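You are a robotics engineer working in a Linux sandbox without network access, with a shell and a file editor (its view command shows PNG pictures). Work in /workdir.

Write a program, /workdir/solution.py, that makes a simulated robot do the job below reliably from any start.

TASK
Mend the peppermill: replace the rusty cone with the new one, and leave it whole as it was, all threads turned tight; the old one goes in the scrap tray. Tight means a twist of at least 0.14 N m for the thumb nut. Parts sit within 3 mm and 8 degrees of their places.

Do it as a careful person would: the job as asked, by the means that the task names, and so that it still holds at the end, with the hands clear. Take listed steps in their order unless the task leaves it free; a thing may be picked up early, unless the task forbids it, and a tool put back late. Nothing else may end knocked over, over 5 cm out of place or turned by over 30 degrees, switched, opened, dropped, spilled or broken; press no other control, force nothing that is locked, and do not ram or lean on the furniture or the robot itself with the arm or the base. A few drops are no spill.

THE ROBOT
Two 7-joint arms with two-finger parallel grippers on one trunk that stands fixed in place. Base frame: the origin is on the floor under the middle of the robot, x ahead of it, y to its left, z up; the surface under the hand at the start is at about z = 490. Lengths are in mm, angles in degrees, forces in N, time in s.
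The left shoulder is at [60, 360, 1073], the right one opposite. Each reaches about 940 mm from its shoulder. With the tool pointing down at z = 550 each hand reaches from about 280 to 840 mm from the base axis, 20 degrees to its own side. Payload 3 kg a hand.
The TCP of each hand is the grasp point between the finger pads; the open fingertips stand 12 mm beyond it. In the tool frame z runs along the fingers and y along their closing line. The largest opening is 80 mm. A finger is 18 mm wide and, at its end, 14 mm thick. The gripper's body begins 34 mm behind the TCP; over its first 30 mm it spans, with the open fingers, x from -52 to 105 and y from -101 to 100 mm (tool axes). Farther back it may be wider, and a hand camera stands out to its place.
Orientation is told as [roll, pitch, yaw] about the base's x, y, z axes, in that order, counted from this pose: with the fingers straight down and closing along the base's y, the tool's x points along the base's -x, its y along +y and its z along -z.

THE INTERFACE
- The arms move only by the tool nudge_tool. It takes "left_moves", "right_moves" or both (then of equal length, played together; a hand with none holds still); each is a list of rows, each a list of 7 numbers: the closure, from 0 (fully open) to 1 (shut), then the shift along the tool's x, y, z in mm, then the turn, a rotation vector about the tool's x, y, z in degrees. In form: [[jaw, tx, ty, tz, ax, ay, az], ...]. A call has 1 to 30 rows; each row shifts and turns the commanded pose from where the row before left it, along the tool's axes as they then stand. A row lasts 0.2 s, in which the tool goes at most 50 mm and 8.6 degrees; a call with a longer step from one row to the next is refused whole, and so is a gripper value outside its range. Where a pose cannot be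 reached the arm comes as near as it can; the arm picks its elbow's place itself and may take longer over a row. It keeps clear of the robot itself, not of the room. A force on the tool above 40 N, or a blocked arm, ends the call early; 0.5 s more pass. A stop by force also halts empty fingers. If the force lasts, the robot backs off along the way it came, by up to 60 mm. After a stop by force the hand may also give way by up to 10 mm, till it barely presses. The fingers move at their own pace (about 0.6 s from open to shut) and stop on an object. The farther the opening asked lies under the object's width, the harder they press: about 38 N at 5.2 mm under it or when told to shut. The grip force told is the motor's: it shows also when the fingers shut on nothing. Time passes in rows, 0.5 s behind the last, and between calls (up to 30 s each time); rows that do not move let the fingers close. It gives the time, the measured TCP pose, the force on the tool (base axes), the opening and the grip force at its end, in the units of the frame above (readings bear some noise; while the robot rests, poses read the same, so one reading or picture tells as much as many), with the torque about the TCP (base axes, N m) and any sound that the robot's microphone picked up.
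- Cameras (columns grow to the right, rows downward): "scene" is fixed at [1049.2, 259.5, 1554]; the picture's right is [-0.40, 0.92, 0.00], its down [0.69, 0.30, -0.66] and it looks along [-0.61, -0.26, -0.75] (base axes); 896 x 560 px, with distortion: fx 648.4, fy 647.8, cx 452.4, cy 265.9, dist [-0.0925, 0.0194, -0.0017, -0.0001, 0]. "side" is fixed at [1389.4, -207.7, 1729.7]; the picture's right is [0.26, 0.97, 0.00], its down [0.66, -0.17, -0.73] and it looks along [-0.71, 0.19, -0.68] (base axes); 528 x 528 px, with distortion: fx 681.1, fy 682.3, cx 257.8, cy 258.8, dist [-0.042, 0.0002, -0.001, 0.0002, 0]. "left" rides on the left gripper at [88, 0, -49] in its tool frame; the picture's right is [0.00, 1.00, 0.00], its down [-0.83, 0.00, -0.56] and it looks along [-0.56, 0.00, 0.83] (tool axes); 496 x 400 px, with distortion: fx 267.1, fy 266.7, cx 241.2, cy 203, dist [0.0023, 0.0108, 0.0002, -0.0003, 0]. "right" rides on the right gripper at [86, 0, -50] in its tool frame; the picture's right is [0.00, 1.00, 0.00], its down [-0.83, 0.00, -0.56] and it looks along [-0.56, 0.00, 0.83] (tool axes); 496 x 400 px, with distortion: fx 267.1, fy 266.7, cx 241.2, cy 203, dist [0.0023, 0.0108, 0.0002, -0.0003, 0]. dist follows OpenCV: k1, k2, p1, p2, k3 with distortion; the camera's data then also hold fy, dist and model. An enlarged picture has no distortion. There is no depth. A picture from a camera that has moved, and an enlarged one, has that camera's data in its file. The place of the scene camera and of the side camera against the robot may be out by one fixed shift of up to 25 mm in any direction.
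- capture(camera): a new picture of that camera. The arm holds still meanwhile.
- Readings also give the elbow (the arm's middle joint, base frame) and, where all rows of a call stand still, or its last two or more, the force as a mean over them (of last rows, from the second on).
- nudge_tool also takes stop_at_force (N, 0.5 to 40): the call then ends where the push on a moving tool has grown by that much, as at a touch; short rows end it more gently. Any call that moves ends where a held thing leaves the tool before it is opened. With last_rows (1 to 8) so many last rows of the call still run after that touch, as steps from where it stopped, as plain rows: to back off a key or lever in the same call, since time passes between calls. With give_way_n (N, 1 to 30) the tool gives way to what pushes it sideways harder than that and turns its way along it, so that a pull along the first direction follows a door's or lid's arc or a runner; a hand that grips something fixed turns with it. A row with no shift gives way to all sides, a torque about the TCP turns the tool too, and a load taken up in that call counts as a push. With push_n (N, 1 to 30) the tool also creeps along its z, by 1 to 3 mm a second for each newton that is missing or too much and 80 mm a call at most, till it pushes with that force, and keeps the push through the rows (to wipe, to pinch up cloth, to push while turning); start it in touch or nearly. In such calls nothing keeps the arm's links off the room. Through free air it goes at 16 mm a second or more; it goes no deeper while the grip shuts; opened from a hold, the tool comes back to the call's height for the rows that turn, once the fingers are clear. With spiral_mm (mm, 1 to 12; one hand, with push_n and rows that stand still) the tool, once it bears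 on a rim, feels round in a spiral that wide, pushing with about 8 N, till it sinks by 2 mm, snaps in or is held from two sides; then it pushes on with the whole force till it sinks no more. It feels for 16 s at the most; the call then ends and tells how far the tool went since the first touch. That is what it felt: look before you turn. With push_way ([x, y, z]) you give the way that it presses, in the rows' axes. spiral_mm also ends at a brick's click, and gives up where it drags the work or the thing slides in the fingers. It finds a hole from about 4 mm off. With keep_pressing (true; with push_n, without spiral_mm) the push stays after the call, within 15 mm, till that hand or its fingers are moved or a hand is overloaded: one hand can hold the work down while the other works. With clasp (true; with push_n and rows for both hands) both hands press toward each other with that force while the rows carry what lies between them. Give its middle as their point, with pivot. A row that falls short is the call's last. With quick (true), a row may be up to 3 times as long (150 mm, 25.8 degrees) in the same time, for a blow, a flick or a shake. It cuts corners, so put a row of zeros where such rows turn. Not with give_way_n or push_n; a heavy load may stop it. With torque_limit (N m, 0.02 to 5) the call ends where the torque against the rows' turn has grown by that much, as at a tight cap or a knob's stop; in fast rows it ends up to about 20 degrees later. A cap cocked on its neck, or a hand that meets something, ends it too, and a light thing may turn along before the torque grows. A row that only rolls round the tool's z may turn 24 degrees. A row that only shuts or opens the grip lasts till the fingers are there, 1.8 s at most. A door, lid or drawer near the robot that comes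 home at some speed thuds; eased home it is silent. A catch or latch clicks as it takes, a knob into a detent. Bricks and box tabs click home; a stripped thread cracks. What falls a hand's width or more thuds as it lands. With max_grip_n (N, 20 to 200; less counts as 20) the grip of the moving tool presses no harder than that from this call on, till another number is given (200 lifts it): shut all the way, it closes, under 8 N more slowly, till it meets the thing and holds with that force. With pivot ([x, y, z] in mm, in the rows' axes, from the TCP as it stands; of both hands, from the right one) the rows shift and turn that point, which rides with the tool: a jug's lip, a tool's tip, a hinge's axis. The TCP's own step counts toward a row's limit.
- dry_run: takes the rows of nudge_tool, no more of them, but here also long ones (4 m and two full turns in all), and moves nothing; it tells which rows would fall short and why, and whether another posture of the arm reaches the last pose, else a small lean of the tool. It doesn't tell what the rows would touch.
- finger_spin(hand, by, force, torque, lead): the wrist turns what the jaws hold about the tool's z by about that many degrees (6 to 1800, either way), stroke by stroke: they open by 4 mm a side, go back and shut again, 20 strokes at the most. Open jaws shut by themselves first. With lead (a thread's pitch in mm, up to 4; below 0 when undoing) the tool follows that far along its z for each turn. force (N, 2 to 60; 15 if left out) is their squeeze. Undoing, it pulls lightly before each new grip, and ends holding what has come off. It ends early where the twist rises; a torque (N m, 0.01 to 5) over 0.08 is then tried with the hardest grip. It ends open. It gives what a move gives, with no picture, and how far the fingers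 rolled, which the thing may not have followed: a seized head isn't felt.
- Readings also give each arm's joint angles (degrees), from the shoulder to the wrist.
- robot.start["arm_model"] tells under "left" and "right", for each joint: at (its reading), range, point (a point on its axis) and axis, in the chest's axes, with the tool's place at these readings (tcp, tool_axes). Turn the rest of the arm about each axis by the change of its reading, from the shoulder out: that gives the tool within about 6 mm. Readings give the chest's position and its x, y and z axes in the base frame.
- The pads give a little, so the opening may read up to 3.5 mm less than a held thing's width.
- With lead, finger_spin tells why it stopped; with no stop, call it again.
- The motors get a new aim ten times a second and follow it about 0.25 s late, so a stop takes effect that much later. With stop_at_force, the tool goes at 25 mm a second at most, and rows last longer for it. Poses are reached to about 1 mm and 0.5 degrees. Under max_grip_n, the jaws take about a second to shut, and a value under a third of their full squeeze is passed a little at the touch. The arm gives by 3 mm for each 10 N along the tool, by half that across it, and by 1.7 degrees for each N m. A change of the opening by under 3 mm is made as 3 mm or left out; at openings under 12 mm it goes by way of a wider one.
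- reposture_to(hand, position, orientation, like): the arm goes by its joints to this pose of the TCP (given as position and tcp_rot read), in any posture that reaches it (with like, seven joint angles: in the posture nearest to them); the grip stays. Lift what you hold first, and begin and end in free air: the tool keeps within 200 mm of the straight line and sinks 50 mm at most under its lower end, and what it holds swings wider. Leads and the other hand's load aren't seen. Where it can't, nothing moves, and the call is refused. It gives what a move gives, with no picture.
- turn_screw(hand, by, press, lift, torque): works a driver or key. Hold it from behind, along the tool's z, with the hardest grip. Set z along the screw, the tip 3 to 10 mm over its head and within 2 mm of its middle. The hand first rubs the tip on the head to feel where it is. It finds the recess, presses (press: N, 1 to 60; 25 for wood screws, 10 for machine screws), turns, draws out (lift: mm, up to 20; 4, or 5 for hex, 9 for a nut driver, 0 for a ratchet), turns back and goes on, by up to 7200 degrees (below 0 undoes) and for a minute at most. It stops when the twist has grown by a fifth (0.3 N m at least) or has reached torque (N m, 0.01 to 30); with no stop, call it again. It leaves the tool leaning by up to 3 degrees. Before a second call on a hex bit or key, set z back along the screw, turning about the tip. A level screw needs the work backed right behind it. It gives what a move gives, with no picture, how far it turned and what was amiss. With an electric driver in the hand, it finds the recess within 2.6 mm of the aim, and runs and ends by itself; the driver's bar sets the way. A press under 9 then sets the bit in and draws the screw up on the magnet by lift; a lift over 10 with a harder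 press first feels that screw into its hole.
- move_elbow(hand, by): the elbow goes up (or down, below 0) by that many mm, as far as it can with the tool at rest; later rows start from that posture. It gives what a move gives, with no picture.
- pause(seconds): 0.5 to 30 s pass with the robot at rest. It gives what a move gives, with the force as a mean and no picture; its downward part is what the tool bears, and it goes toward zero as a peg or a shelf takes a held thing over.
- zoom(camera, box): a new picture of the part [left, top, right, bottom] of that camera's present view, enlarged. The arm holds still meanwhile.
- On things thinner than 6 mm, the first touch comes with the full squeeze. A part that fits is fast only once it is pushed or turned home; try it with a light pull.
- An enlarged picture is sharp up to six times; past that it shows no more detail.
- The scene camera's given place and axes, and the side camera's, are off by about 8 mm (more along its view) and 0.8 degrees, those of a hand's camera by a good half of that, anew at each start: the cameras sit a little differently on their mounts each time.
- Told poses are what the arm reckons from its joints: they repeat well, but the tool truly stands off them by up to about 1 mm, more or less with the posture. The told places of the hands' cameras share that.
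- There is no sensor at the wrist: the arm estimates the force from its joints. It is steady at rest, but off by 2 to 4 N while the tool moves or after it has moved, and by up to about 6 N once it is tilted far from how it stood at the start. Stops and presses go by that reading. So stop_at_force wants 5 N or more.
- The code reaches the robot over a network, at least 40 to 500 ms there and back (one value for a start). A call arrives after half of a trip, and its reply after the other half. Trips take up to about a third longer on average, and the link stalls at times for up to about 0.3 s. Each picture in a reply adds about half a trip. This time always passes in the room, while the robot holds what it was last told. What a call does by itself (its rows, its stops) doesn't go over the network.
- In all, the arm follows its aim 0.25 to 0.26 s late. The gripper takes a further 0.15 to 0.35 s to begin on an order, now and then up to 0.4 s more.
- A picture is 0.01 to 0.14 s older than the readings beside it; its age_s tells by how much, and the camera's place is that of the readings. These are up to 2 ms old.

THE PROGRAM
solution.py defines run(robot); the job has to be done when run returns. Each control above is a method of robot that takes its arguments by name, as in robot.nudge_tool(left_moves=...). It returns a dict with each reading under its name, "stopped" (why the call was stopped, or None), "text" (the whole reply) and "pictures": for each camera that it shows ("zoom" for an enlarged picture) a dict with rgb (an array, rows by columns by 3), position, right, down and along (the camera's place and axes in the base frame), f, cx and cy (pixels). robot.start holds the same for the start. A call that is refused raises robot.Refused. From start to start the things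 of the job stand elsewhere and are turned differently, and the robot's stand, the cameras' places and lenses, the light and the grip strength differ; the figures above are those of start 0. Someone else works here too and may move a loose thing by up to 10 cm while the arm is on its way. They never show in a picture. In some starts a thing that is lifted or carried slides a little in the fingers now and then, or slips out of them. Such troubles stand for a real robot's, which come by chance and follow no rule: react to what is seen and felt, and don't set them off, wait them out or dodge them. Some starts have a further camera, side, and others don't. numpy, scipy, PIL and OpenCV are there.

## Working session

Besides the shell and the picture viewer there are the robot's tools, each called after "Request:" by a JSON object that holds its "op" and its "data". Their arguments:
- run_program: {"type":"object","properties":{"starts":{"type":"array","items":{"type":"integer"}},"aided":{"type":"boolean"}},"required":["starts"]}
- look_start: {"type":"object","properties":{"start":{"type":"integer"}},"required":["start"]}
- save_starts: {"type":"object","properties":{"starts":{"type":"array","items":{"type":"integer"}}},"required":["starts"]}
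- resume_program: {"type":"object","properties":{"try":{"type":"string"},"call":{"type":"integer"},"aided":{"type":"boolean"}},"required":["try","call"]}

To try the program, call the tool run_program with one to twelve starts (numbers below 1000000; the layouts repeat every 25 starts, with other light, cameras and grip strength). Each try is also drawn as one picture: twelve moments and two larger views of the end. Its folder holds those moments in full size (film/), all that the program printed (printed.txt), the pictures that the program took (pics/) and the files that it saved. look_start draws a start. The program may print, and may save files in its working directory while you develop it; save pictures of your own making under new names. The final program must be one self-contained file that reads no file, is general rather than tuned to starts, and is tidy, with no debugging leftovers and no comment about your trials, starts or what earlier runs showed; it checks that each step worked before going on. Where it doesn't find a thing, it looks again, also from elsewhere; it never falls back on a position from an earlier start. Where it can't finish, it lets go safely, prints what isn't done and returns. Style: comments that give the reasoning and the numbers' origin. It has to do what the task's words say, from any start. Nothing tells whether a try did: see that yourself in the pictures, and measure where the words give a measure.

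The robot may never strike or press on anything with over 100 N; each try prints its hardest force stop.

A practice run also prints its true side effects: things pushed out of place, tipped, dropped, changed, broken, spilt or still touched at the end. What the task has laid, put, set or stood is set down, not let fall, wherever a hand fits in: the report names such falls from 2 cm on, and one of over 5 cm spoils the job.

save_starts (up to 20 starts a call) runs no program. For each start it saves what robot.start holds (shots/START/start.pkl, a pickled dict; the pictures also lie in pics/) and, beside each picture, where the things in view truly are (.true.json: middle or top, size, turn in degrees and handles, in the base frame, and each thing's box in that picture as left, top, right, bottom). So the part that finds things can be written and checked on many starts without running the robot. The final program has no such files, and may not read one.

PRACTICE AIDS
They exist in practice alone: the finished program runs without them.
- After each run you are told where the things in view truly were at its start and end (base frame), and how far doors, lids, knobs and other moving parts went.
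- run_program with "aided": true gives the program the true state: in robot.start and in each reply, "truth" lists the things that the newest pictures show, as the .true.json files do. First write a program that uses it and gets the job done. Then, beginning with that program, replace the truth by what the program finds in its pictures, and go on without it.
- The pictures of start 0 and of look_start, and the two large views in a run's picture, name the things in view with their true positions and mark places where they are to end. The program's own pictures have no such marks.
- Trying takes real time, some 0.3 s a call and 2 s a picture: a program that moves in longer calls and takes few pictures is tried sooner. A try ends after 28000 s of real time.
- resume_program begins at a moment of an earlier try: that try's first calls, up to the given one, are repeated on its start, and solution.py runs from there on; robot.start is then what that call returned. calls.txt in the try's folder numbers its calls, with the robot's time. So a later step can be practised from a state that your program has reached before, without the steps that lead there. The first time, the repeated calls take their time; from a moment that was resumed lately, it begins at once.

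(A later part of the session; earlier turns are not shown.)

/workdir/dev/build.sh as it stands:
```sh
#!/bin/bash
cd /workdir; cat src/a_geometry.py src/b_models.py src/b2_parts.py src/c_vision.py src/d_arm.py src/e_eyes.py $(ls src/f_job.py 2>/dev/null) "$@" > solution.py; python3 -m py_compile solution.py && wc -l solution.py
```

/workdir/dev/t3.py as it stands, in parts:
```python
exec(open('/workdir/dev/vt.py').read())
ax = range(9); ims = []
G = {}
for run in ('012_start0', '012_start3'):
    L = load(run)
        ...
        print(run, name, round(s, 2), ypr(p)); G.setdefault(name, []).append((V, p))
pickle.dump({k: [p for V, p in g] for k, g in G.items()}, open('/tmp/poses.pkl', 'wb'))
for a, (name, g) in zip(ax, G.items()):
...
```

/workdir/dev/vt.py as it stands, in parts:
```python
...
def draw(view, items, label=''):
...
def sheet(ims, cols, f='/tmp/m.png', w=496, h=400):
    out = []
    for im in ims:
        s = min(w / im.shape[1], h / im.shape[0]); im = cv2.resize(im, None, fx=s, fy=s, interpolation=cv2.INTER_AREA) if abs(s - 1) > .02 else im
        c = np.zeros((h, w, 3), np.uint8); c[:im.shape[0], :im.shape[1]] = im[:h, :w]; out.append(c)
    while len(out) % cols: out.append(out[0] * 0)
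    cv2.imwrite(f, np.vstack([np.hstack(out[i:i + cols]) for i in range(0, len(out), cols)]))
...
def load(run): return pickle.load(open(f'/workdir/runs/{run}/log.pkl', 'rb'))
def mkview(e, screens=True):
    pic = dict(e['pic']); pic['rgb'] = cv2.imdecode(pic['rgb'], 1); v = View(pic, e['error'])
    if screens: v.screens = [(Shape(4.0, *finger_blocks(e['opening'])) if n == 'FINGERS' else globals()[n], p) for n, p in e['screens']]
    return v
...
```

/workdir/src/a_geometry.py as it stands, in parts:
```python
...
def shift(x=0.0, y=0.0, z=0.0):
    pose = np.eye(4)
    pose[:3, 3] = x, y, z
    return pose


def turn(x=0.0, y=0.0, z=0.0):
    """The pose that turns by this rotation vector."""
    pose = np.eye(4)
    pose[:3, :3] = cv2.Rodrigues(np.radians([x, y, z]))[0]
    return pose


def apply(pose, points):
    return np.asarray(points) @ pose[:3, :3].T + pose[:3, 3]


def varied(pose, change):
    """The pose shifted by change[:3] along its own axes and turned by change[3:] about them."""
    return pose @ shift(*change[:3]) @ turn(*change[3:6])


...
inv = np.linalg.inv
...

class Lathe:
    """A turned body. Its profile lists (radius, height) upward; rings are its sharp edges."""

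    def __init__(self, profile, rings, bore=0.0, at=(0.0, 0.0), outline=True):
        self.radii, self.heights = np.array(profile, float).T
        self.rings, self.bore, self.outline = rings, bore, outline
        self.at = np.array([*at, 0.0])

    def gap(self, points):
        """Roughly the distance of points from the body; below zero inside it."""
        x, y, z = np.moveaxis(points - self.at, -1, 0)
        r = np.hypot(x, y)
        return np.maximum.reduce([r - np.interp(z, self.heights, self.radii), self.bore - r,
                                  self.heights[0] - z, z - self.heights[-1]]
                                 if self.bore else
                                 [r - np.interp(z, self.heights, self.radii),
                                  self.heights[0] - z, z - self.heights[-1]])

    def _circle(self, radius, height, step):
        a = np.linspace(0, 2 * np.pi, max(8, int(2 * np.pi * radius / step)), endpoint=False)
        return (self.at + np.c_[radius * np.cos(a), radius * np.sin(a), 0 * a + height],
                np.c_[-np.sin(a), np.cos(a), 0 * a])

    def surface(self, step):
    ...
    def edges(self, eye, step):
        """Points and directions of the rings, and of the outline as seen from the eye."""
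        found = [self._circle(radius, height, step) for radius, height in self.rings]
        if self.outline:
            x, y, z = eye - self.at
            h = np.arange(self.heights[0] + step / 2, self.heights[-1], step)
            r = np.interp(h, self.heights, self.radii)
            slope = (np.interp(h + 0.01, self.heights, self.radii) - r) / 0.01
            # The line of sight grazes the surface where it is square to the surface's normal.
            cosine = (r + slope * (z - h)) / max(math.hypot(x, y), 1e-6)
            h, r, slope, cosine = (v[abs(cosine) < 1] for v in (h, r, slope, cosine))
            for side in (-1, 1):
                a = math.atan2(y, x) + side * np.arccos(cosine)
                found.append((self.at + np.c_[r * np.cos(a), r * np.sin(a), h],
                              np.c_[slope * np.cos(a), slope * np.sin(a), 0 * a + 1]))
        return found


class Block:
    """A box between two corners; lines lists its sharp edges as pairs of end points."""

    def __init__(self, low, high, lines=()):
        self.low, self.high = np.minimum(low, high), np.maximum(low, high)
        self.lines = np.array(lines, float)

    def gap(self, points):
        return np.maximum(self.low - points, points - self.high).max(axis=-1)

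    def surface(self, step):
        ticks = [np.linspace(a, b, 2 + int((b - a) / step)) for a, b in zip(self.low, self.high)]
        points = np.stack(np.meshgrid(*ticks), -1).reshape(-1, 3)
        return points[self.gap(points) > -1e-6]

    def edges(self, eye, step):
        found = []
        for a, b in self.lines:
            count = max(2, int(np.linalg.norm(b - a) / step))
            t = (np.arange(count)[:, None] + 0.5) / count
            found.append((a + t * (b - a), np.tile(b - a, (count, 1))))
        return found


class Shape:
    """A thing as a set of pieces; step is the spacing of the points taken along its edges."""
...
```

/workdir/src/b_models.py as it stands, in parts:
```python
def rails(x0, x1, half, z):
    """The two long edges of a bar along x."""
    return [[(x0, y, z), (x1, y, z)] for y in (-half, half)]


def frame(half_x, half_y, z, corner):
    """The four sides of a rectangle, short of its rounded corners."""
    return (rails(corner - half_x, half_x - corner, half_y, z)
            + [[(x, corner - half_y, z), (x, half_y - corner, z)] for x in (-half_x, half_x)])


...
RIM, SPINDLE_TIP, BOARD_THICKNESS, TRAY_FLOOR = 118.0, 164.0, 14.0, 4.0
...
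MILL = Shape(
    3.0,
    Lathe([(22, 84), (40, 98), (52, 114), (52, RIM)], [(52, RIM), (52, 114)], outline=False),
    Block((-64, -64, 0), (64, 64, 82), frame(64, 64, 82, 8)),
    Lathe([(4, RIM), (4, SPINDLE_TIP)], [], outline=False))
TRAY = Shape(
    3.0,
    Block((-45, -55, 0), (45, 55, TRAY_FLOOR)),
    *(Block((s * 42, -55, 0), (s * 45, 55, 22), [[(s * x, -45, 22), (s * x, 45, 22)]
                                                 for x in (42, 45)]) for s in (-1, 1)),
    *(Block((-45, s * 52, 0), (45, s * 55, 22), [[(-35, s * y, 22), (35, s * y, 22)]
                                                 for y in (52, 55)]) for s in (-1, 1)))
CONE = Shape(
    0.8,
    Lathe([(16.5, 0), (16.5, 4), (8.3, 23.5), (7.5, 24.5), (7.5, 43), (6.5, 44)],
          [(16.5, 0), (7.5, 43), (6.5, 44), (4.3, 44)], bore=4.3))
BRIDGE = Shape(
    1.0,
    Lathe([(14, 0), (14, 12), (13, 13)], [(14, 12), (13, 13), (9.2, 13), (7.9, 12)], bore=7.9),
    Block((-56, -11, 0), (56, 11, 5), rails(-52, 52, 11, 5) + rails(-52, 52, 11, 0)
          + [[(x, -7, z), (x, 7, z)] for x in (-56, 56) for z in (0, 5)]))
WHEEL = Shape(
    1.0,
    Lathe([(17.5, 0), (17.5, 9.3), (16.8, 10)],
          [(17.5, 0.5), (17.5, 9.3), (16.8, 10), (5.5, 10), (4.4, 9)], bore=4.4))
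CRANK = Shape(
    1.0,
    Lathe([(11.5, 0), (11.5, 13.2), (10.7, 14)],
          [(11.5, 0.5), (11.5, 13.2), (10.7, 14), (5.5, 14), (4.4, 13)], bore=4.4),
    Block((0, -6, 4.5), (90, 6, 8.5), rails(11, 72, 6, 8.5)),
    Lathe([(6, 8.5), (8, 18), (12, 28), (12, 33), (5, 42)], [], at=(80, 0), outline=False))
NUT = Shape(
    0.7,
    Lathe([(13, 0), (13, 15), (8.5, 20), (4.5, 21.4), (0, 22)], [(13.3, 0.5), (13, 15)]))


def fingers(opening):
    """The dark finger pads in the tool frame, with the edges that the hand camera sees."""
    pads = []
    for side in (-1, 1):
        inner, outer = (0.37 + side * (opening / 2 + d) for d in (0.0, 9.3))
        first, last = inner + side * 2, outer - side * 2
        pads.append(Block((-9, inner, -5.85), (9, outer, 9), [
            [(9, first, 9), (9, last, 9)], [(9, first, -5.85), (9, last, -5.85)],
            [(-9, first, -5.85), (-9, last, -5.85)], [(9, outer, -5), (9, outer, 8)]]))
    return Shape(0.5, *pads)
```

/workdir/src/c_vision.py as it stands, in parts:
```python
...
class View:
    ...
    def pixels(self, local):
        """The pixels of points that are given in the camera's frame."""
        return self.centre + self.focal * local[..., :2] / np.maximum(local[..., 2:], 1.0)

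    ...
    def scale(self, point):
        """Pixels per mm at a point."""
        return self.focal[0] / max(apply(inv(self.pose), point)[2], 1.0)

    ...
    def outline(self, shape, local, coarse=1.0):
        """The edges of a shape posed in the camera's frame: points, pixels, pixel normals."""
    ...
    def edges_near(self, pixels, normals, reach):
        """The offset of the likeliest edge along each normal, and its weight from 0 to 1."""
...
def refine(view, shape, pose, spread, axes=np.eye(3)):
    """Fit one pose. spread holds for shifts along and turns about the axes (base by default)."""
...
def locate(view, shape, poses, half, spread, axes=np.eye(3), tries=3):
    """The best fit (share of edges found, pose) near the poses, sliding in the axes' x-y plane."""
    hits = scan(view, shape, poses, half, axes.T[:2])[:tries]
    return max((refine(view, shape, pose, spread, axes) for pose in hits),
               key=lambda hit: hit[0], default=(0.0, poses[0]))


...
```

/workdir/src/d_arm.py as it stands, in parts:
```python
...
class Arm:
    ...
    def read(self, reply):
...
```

View /tmp/m.png

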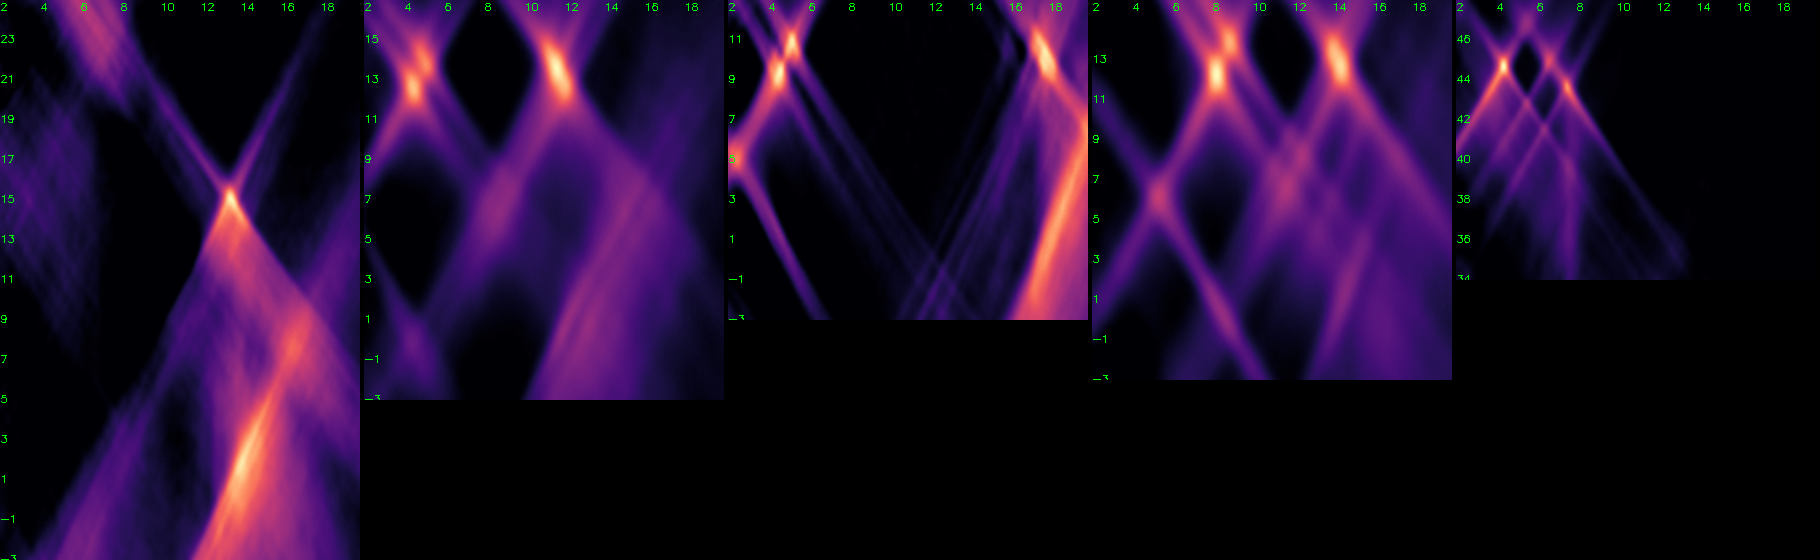

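```bash
cd /workdir && cat > dev/t4.py <<'EOF'
exec(open('/workdir/dev/vt.py').read())
from scipy.optimize import least_squares
P0 = pickle.load(open('/tmp/poses.pkl', 'rb'))
def mk(name, q):
    if name == 'NUT': return Shape(.7, Lathe([(q[0], 0), (q[0], 15), (q[3], 18.5), (q[4], 21), (q[5], 22)], [(q[1], q[6]), (q[2], 15)]))
    if name == 'CRANK': return Shape(1., Lathe([(q[0], 0), (q[0], q[1]), (q[2], 14)], [(q[0], q[6]), (q[0], q[1]), (q[2], 14), (q[3], 14), (q[4], q[5])], bore=q[4]),
        Block((0, -q[7], 4.5), (90, q[7], q[8]), rails(12, 66, q[7], q[8])), Lathe([(6, 8.5), (8, 18), (12, 28), (12, 33), (5, 42)], [], at=(80, 0), outline=False))
    if name == 'WHEEL': return Shape(1., Lathe([(q[0], 0), (q[0], q[1]), (q[2], 10)], [(q[0], q[6]), (q[0], q[1]), (q[2], 10), (q[3], 10), (q[4], q[5])], bore=q[4]))
    if name == 'BRIDGE': return Shape(1., Lathe([(q[0], 0), (q[0], q[1]), (q[2], 13)], [(q[0], q[6]), (q[0], q[1]), (q[2], 13), (q[3], 13), (q[4], q[5])], bore=q[4]),
        Block((-q[9], -q[7], 0), (q[9], q[7], q[8]), rails(-52, 52, q[7], q[8]) + rails(-52, 52, q[7], q[10]) + [[(x, -7, z), (x, 7, z)] for x in (-q[9], q[9]) for z in (q[10], q[8])]))
    if name == 'CONE': return Shape(.8, Lathe([(q[5], 0), (q[5], 4), (q[6], 23.5), (q[0], 24.5), (q[0], q[1]), (q[2], 44)], [(q[4], 0), (q[0], q[1]), (q[2], 44), (q[3], 44)], bore=q[3]))
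Q0 = dict(NUT=[13.7, 13.7, 13.5, 10.8, 6.5, 2, .5], CRANK=[12, 13.1, 11.3, 5, 4.4, 12.6, .5, 6, 8.5], WHEEL=[18, 9.1, 17.4, 5.2, 4.5, 8.6, .5], BRIDGE=[14.5, 12.2, 14, 8.9, 8.2, 11.5, .5, 11, 5, 56, .3], CONE=[7.5, 43, 6.6, 4.3, 16.5, 16.5, 8.3])
ims = []
for name in sys.argv[1:]:
    q = np.array(Q0[name], float); items = []
    for k, run in enumerate(('012_start0', '012_start3')):
        L = load(run); E = [e for e in L if e['tag'] == 'multi' and e['shape'] == name]
        if name == 'CONE': E = E[4:]
        items += [[mkview(e), shift(z=.5) @ P0[name][k], [2, 2, .5, .3, .3, 2], e] for e in E]
        if name != 'BRIDGE': items += [[mkview(e), e['pose'], [2, 2, 1, 1.5, 1.5, 3], e] for e in L if e['tag'] == 'hand' and e['shape'] == name]
    for it in range(7):
        sh = mk(name, q); J = []; r = []; S = []
        for I in items:
            v, p, sp, e = I
            if it == 0: p = I[1] = shift(*locate(v, sh, [p], 3, sp)[1][:2, 3], p[2, 3]) @ shift(*-p[:3, 3]) @ p
            s, pp = refine(v, sh, p, sp); S.append(s); T = inv(v.pose) @ pp; sc = v.scale(pp[:3, 3])
            P, uv, n = v.outline(sh, T); off, w = v.edges_near(uv, n, (1.0 if it < 3 else .5) * sc)
            # shape slopes: nearest point of the perturbed model
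            from scipy.spatial import cKDTree
            cols = []
            for j in range(len(q)):
                q2 = q.copy(); q2[j] += .03; P2, _ = mk(name, q2).edges(inv(T)[:3, 3], .25); d, i = cKDTree(P2).query(P)
                P1, _ = sh.edges(inv(T)[:3, 3], .25); d1, i1 = cKDTree(P1).query(P)
                c = ((v.pixels(apply(T, P2[i])) - v.pixels(apply(T, P1[i1]))) * n).sum(1) / .03 / sc
                cols.append(np.where((d < .4) & (d1 < .4) & (abs(c) < 2), c, 0))
            A = np.array(cols).T
            B = np.array([((v.pixels(apply(inv(v.pose) @ varied(pp, d), P)) - uv) * n).sum(1) / .01 / sc for d in .01 * np.eye(6)]).T
            W = np.sqrt(w / (1 + (off / sc / (.4 if it < 3 else .15)) ** 2) * 25 / len(P)) / .15
            x0 = np.r_[0, 0, pp[2, 3] - p[2, 3], 0, 0, 0]
            A = np.vstack([A * W[:, None], np.zeros((6, len(q)))]); B = np.vstack([B * W[:, None], np.diag(1 / np.array(sp))]); y = np.r_[off / sc * W, -x0 / sp]
            N = np.eye(len(y)) - B @ np.linalg.pinv(B); J.append(N @ A); r.append(N @ y); I[3]['fit'] = pp
        q = q + 1.3 * np.linalg.lstsq(np.vstack(J + [np.eye(len(q)) * 2]), np.concatenate(r + [np.zeros(len(q))]), rcond=None)[0]
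    print(name, q, np.round(S, 2)); print('   dz', np.round([I[3]['fit'][2, 3] - I[1][2, 3] for I in items], 1), 'z', np.round([I[3]['fit'][2, 3] for I in items if I[3]['tag'] == 'multi'], 1))
    for k in (0, 2, 4 if name != 'BRIDGE' else 5): v, p, sp, e = items[k]; ims.append(draw(v, [(sh, e['fit'])], name))
sheet(ims, 3, f='/tmp/m%s.png' % sys.argv[1])
EOF
(python3 dev/t4.py NUT WHEEL CONE > /tmp/o1 &  python3 dev/t4.py CRANK BRIDGE > /tmp/o2; wait); cat /tmp/o1 /tmp/o2; python3 -c "
import cv2,numpy as np
cv2.imwrite('/tmp/m.png',np.vstack([cv2.imread('/tmp/mNUT.png'),cv2.imread('/tmp/mCRANK.png')]))"
```

```text
NUT [13.71 13.42 13.42 10.78  6.76  2.    0.75] [0.95 0.93 0.9  0.92 0.53 0.92 0.89 0.89 0.89 0.88 0.92 0.86]
   dz [ 0.2  0.2  0.   0.2 -0.6  0.9 -0.4 -0.1 -0.1 -0.2  0.8  0.6] z [770.8 770.8 770.7 770.9 770.7 771.  771.  770.9]
WHEEL [17.95  9.31 17.39  5.16  4.35  9.15  0.53] [0.86 0.84 0.82 0.82 0.77 0.78 0.84 0.8  0.81 0.8  0.73 0.74]
   dz [ 0.1 -0.   0.   0.3 -0.1  0.4 -0.1 -0.2  0.1 -0.1  0.5  0.5] z [770.4 770.3 770.3 770.6 770.4 770.3 770.6 770.4]
CONE [ 7.5  42.89  6.54  4.34 16.7  16.92  8.5 ] [0.86 0.85 0.88 0.88 0.79 0.81 0.82 0.85 0.84 0.82 0.76 0.76]
   dz [ 0.  -0.   0.2 -0.1  0.5  0.6 -0.3 -0.1 -0.3 -0.1 -0.2  0.2] z [770.1 770.1 770.2 770.  770.2 770.4 770.1 770.4]
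CRANK [11.81 13.22 11.38  5.04  4.26 13.15  0.36  6.35  6.28] [0.83 0.75 0.81 0.78 0.73 0.88 0.91 0.79 0.85 0.68 0.7  0.68]
   dz [ 0.   0.3 -0.3 -0.4  0.9  0.8  0.   0.5  0.1 -0.3  1.   0.5] z [771.6 771.9 771.3 771.2 771.7 772.2 771.8 771.4]
BRIDGE [14.48 11.93 14.05  8.97  8.23 11.5   0.24 10.87  5.96 55.9   0.21] [0.79 0.86 0.81 0.87 0.82 0.81 0.83 0.83]
   dz [ 0.1  0.1  0.2  0.2 -0.4 -0.2  0.1 -0.1] z [770.4 770.4 770.5 770.5 770.  770.2 770.5 770.3]
```

View /tmp/m.png

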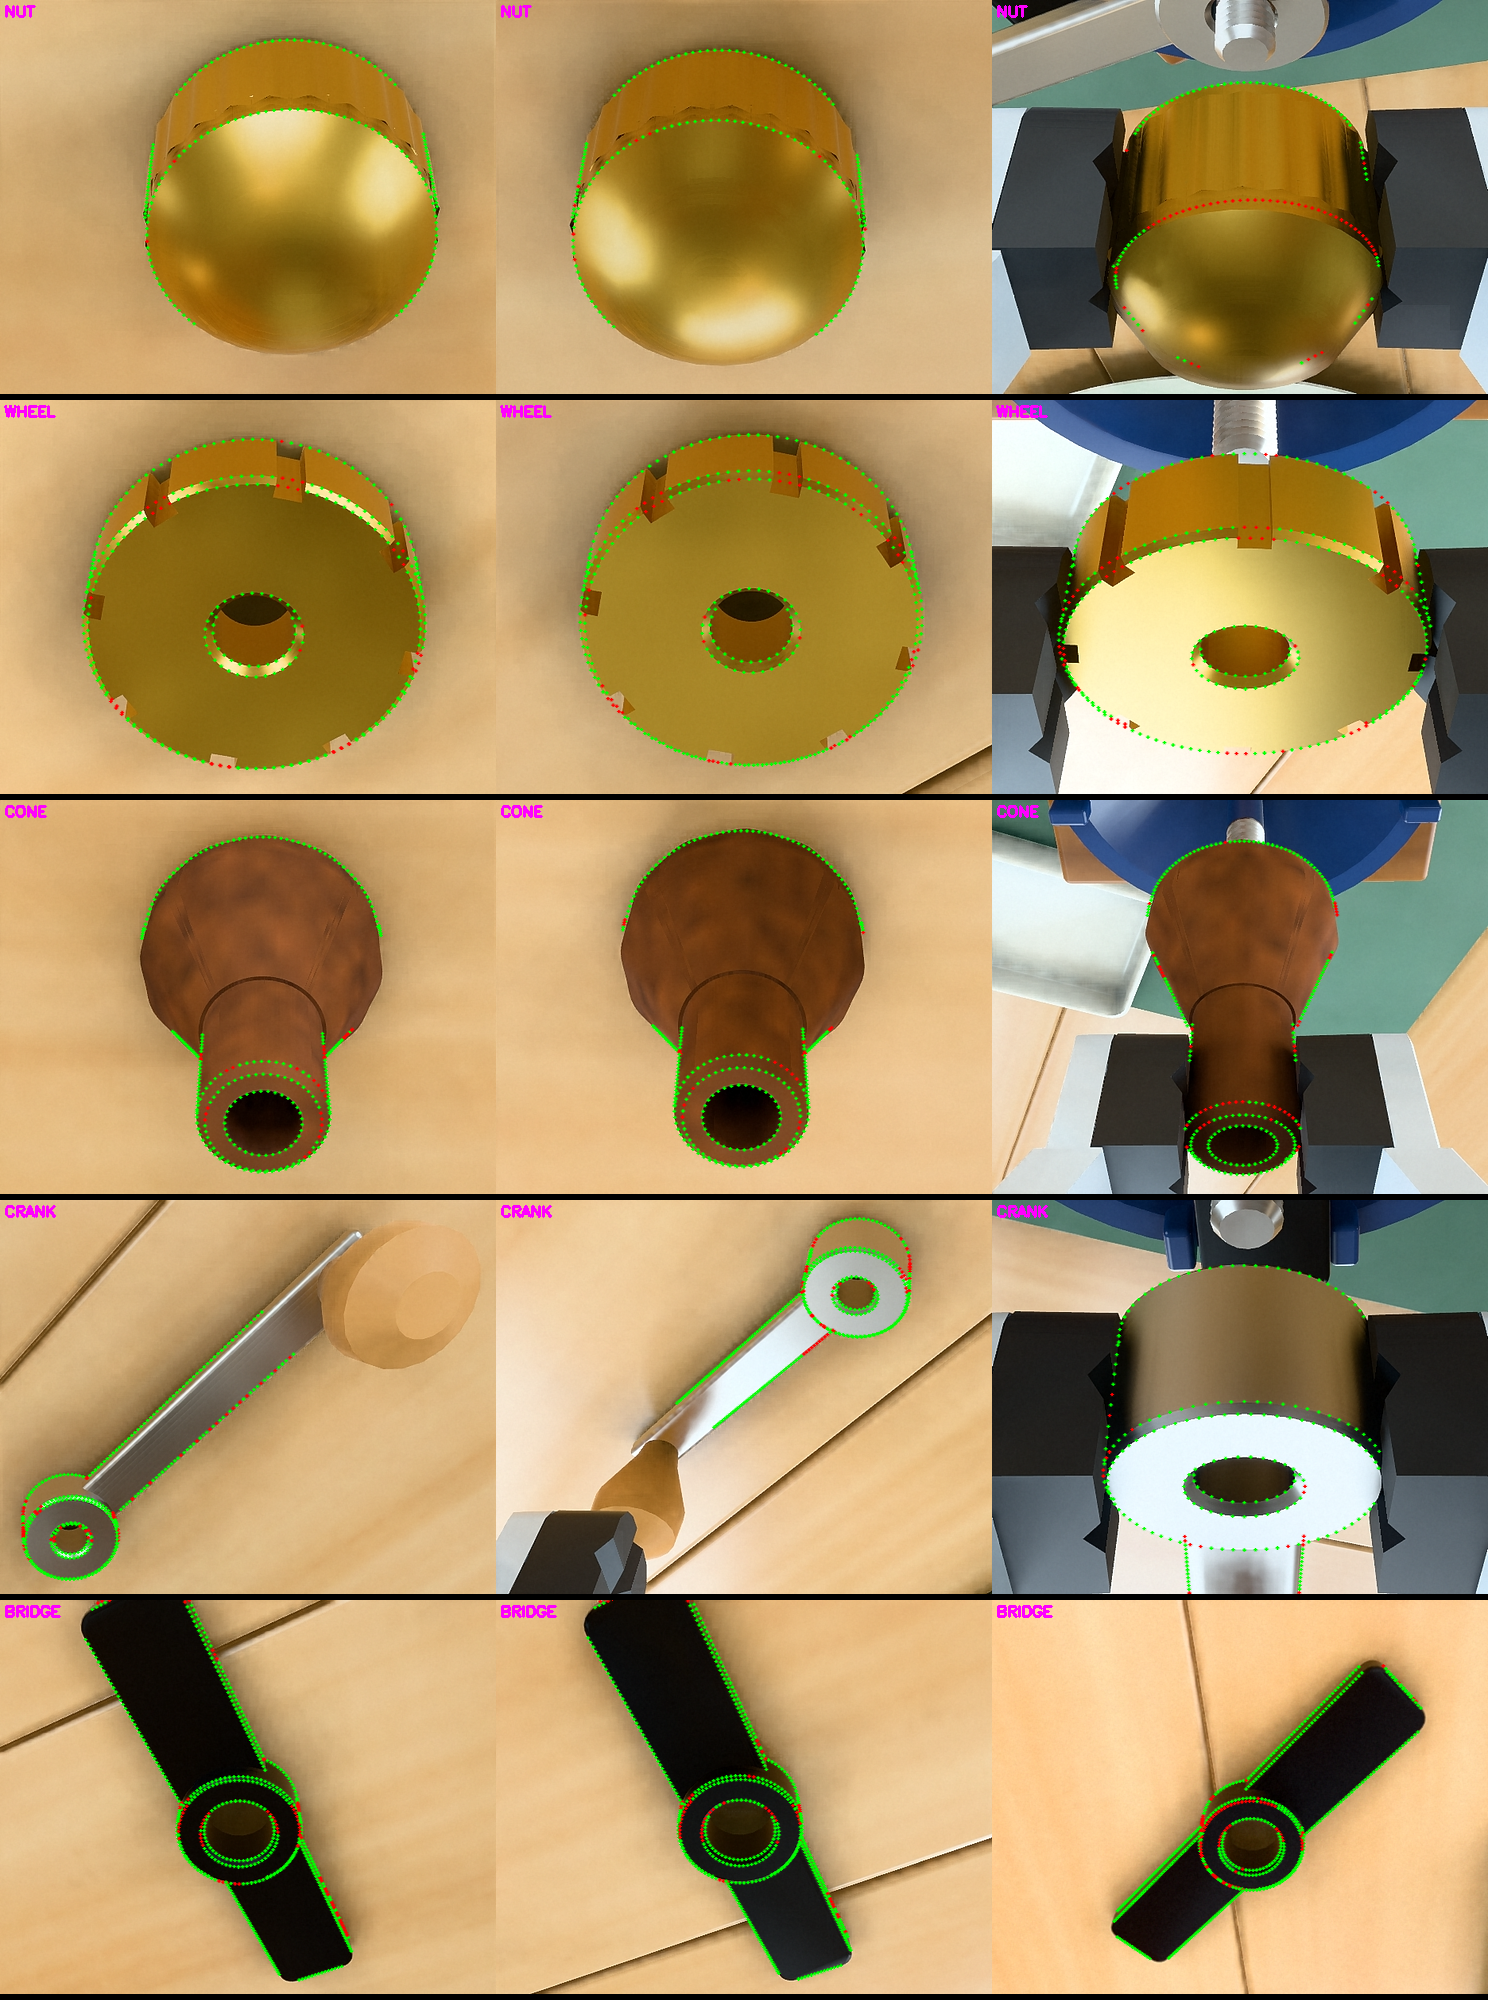

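```bash
cd /workdir && python3 - <<'EOF'
s = open('src/a_geometry.py').read()
i = s.index("    def gap(self, points):\n        \"\"\"Roughly"); j = s.index("    def _circle")
s = s[:i] + '''    def gap(self, points):
        """Roughly the distance of points from the body; below zero inside it."""
        x, y, z = np.moveaxis(points - self.at, -1, 0)
        r = np.hypot(x, y)
        return np.maximum.reduce([r - np.interp(z, self.heights, self.radii), self.bore - r,
                                  self.heights[0] - z, z - self.heights[-1]])

''' + s[j:]
s = s.replace("rings, bore=0.0, at=", "rings, bore=-np.inf, at=")
i = s.index("        if self.outline:"); j = s.index("class Block")
s = s[:i] + '''        if not self.outline:
            return found
        x, y, z = eye - self.at
        toward, slopes = math.atan2(y, x), np.diff(self.radii) / np.diff(self.heights)
        # The line of sight grazes each face of the profile this far round from the eye's side.
        grazes = np.arccos(np.clip((self.radii[1:] + slopes * (z - self.heights[1:]))
                                   / max(math.hypot(x, y), 1e-6), -1, 1))
        for k, side in itertools.product(range(len(slopes)), (-1, 1)):
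            ends = np.c_[self.radii, self.heights][k:k + 2]
            if 0 < grazes[k] < np.pi:
                a = toward + side * grazes[k]
                found.append(segment(*(self.at + [r * np.cos(a), r * np.sin(a), h]
                                       for r, h in ends), step))
            # From one face to the next, the outline runs along the corner between them.
            radius, height = ends[0]
            if k and slopes[k] < slopes[k - 1] and (radius, height) not in self.rings:
                a = np.arange(*sorted(grazes[k - 1:k + 1]), step / radius)
                found.append(self._arc(radius, height, toward + side * a))
        return found


''' + s[j:]
s = s.replace('''    def _circle(self, radius, height, step):
        a = np.linspace(0, 2 * np.pi, max(8, int(2 * np.pi * radius / step)), endpoint=False)
        return (self.at + np.c_[radius * np.cos(a), radius * np.sin(a), 0 * a + height],
                np.c_[-np.sin(a), np.cos(a), 0 * a])
''', '''    def _arc(self, radius, height, a):
        return (self.at + np.c_[radius * np.cos(a), radius * np.sin(a), 0 * a + height],
                np.c_[-np.sin(a), np.cos(a), 0 * a])

    def _circle(self, radius, height, step):
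        count = max(8, int(2 * np.pi * radius / step))
        return self._arc(radius, height, np.linspace(0, 2 * np.pi, count, endpoint=False))
''')
s = s.replace('''        found = []
        for a, b in self.lines:
            count = max(2, int(np.linalg.norm(b - a) / step))
            t = (np.arange(count)[:, None] + 0.5) / count
            found.append((a + t * (b - a), np.tile(b - a, (count, 1))))
        return found
''', '''        return [segment(a, b, step) for a, b in self.lines]
''')
s = s.replace('''class Lathe:''', '''def segment(a, b, step):
    """Points and directions along a straight edge."""
    count = max(1, round(np.linalg.norm(b - a) / step))
    return a + (np.arange(count)[:, None] + 0.5) / count * (b - a), np.tile(b - a, (count, 1))


class Lathe:''')
open('src/a_geometry.py','w').write(s)

s = open('src/b_models.py').read()
i = s.index("CONE = Shape("); j = s.index("def fingers(")
s = s[:i] + '''CONE = Shape(
    0.8,
    Lathe([(16.7, 0), (16.7, 4), (8.4, 23.5), (7.5, 24.5), (7.5, 42.9), (6.5, 44)],
          [(16.7, 0), (7.5, 42.9), (6.5, 44), (4.3, 44)], bore=4.3))
BRIDGE = Shape(
    1.0,
    Lathe([(14.5, 0), (14.5, 12.2), (14, 13)],
          [(14.5, 0.2), (14.5, 12.2), (14, 13), (9, 13), (8.2, 11.6)], bore=8.2),
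    Block((-56, -10.9, 0), (56, 10.9, 6), rails(-52, 52, 10.9, 6) + rails(-52, 52, 10.9, 0.2)
          + [[(x, -7, z), (x, 7, z)] for x in (-56, 56) for z in (0.2, 6)]))
WHEEL = Shape(
    1.0,
    Lathe([(18, 0), (18, 9.3), (17.4, 10)],
          [(18, 0.5), (18, 9.3), (17.4, 10), (5.15, 10), (4.35, 9.15)], bore=4.35))
CRANK = Shape(
    1.0,
    Lathe([(11.85, 0), (11.85, 13.2), (11.4, 14)],
          [(11.85, 0.4), (11.85, 13.2), (11.4, 14), (5.05, 14), (4.3, 13.15)], bore=4.3),
    Block((12, -6.35, 4.5), (90, 6.35, 6.3), rails(12, 66, 6.35, 6.3)),
    Lathe([(6, 8.5), (8, 18), (12.5, 30), (12.5, 34), (5, 42)], [], at=(80, 0), outline=False))
NUT = Shape(
    0.7,
    Lathe([(13.7, 0), (13.7, 14), (13.45, 15), (10.8, 18.5), (6.8, 21), (2, 22)],
          [(13.45, 0.6), (13.45, 15)]))


''' + s[j:]
open('src/b_models.py','w').write(s)

s = open('dev/t4.py').read()
i = s.index("def mk("); j = s.index("ims = []")
s = s[:i] + '''def mk(name, q):
    if name == 'NUT': return Shape(.7, Lathe([(q[0], 0), (q[0], 14), (q[2], 15), (q[3], 18), (q[4], 20), (q[5], 21.3), (2, 22)], [(q[1], q[6]), (q[2], 15)]))
    if name == 'MILL': return Shape(3., Lathe([(22, 84), (40, 98), (q[0], q[1]), (q[0], RIM)], [(q[0], RIM), (q[0], q[1]), (q[2], RIM)], outline=False),
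        Block((-q[3], -q[4], 0), (q[3], q[4], q[5]), frame(q[3], q[4], q[5], 8)), Lathe([(4, RIM), (4, SPINDLE_TIP)], [], outline=False))
    if name == 'TRAY': return Shape(3.0, Block((-45, -55, 0), (45, 55, TRAY_FLOOR)),
        *(Block((s * q[0], -55, 0), (s * q[1], 55, q[4]), [[(s * x, -45, q[4]), (s * x, 45, q[4])] for x in (q[0], q[1])]) for s in (-1, 1)),
        *(Block((-45, s * q[2], 0), (45, s * q[3], q[4]), [[(-35, s * y, q[4]), (35, s * y, q[4])] for y in (q[2], q[3])]) for s in (-1, 1)))
Q0 = dict(NUT=[13.7, 13.45, 13.45, 11.2, 8.5, 5.5, .6], MILL=[52, 114, 47, 64, 64, 82], TRAY=[42, 45, 52, 55, 22])
''' + s[j:]
s = s.replace("""        items += [[mkview(e), shift(z=.5) @ P0[name][k], [2, 2, .5, .3, .3, 2], e] for e in E]
        if name != 'BRIDGE': items +=""", """        if name == 'MILL': items += [[mkview(e), shift(*e['pose'][:3, 3]) @ turn(z=(22, 35)[k]), [2, 2, .3, .1, .1, 2], e] for e in L if e['tag'] == 'bare']
        items += [[mkview(e), shift(z=.7) @ P0[name][k] if name == 'NUT' else e['pose'] @ turn(z=90 if name == 'TRAY' else 0) @ turn(z=-90 if name == 'TRAY' else 0), [2, 2, .3, .2, .2, 2], e] for e in E]
        for I in items: I[0].screens = I[0].screens[:1]
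        if name == 'NUT': items +=""").replace("[mkview(e), e['pose'], [2, 2, 1, 1.5", "[mkview(e), shift(z=1.4) @ e['pose'], [2, 2, 1, 1.5").replace("(0, 2, 4 if name != 'BRIDGE' else 5)", "(0, 2, 5)").replace("(1.0 if it < 3 else .5) * sc", "max(2, (1.5 if it < 3 else .5) * sc)")
open('dev/t5.py','w').write(s)
EOF
python3 dev/t5.py MILL TRAY NUT; cp /tmp/mMILL.png /tmp/m.png
```

```text
MILL [ 51.94 114.45  45.91  64.12  64.12  84.92] [0.82 0.77 0.78 0.77 0.64 0.77 0.64 0.72 0.68 0.65 0.68 0.66 0.7  0.64 0.72 0.7 ]
   dz [ 0.4  0.2  0.2  0.4  0.  -0.  -0.  -0.   0.1  0.2 -0.1  0.1 -0.1 -0.1 -0.2 -0.2] z [784.2 784.1 784.1 784.1 784.5 784.5 784.4 784.4]
TRAY [42.15 45.1  51.8  54.6  22.16] [0.31 0.16 0.19 0.31 0.27 0.2  0.15 0.3 ]
   dz [ 0.  -0.   0.  -0.   0.1  0.   0.  -0. ] z [784.2 784.1 784.2 784.1 784.7 784.6 784.6 784.6]
NUT [13.65 13.33 13.39 10.72  8.92  5.53  0.62] [0.94 0.92 0.91 0.93 0.87 0.93 0.91 0.91 0.92 0.88 0.88 0.88]
   dz [ 0.1  0.1  0.1  0.1  0.7  0.3 -0.3 -0.  -0.1 -0.1  0.1 -0. ] z [770.9 771.  770.9 771.  771.  771.3 771.2 771.2]
```

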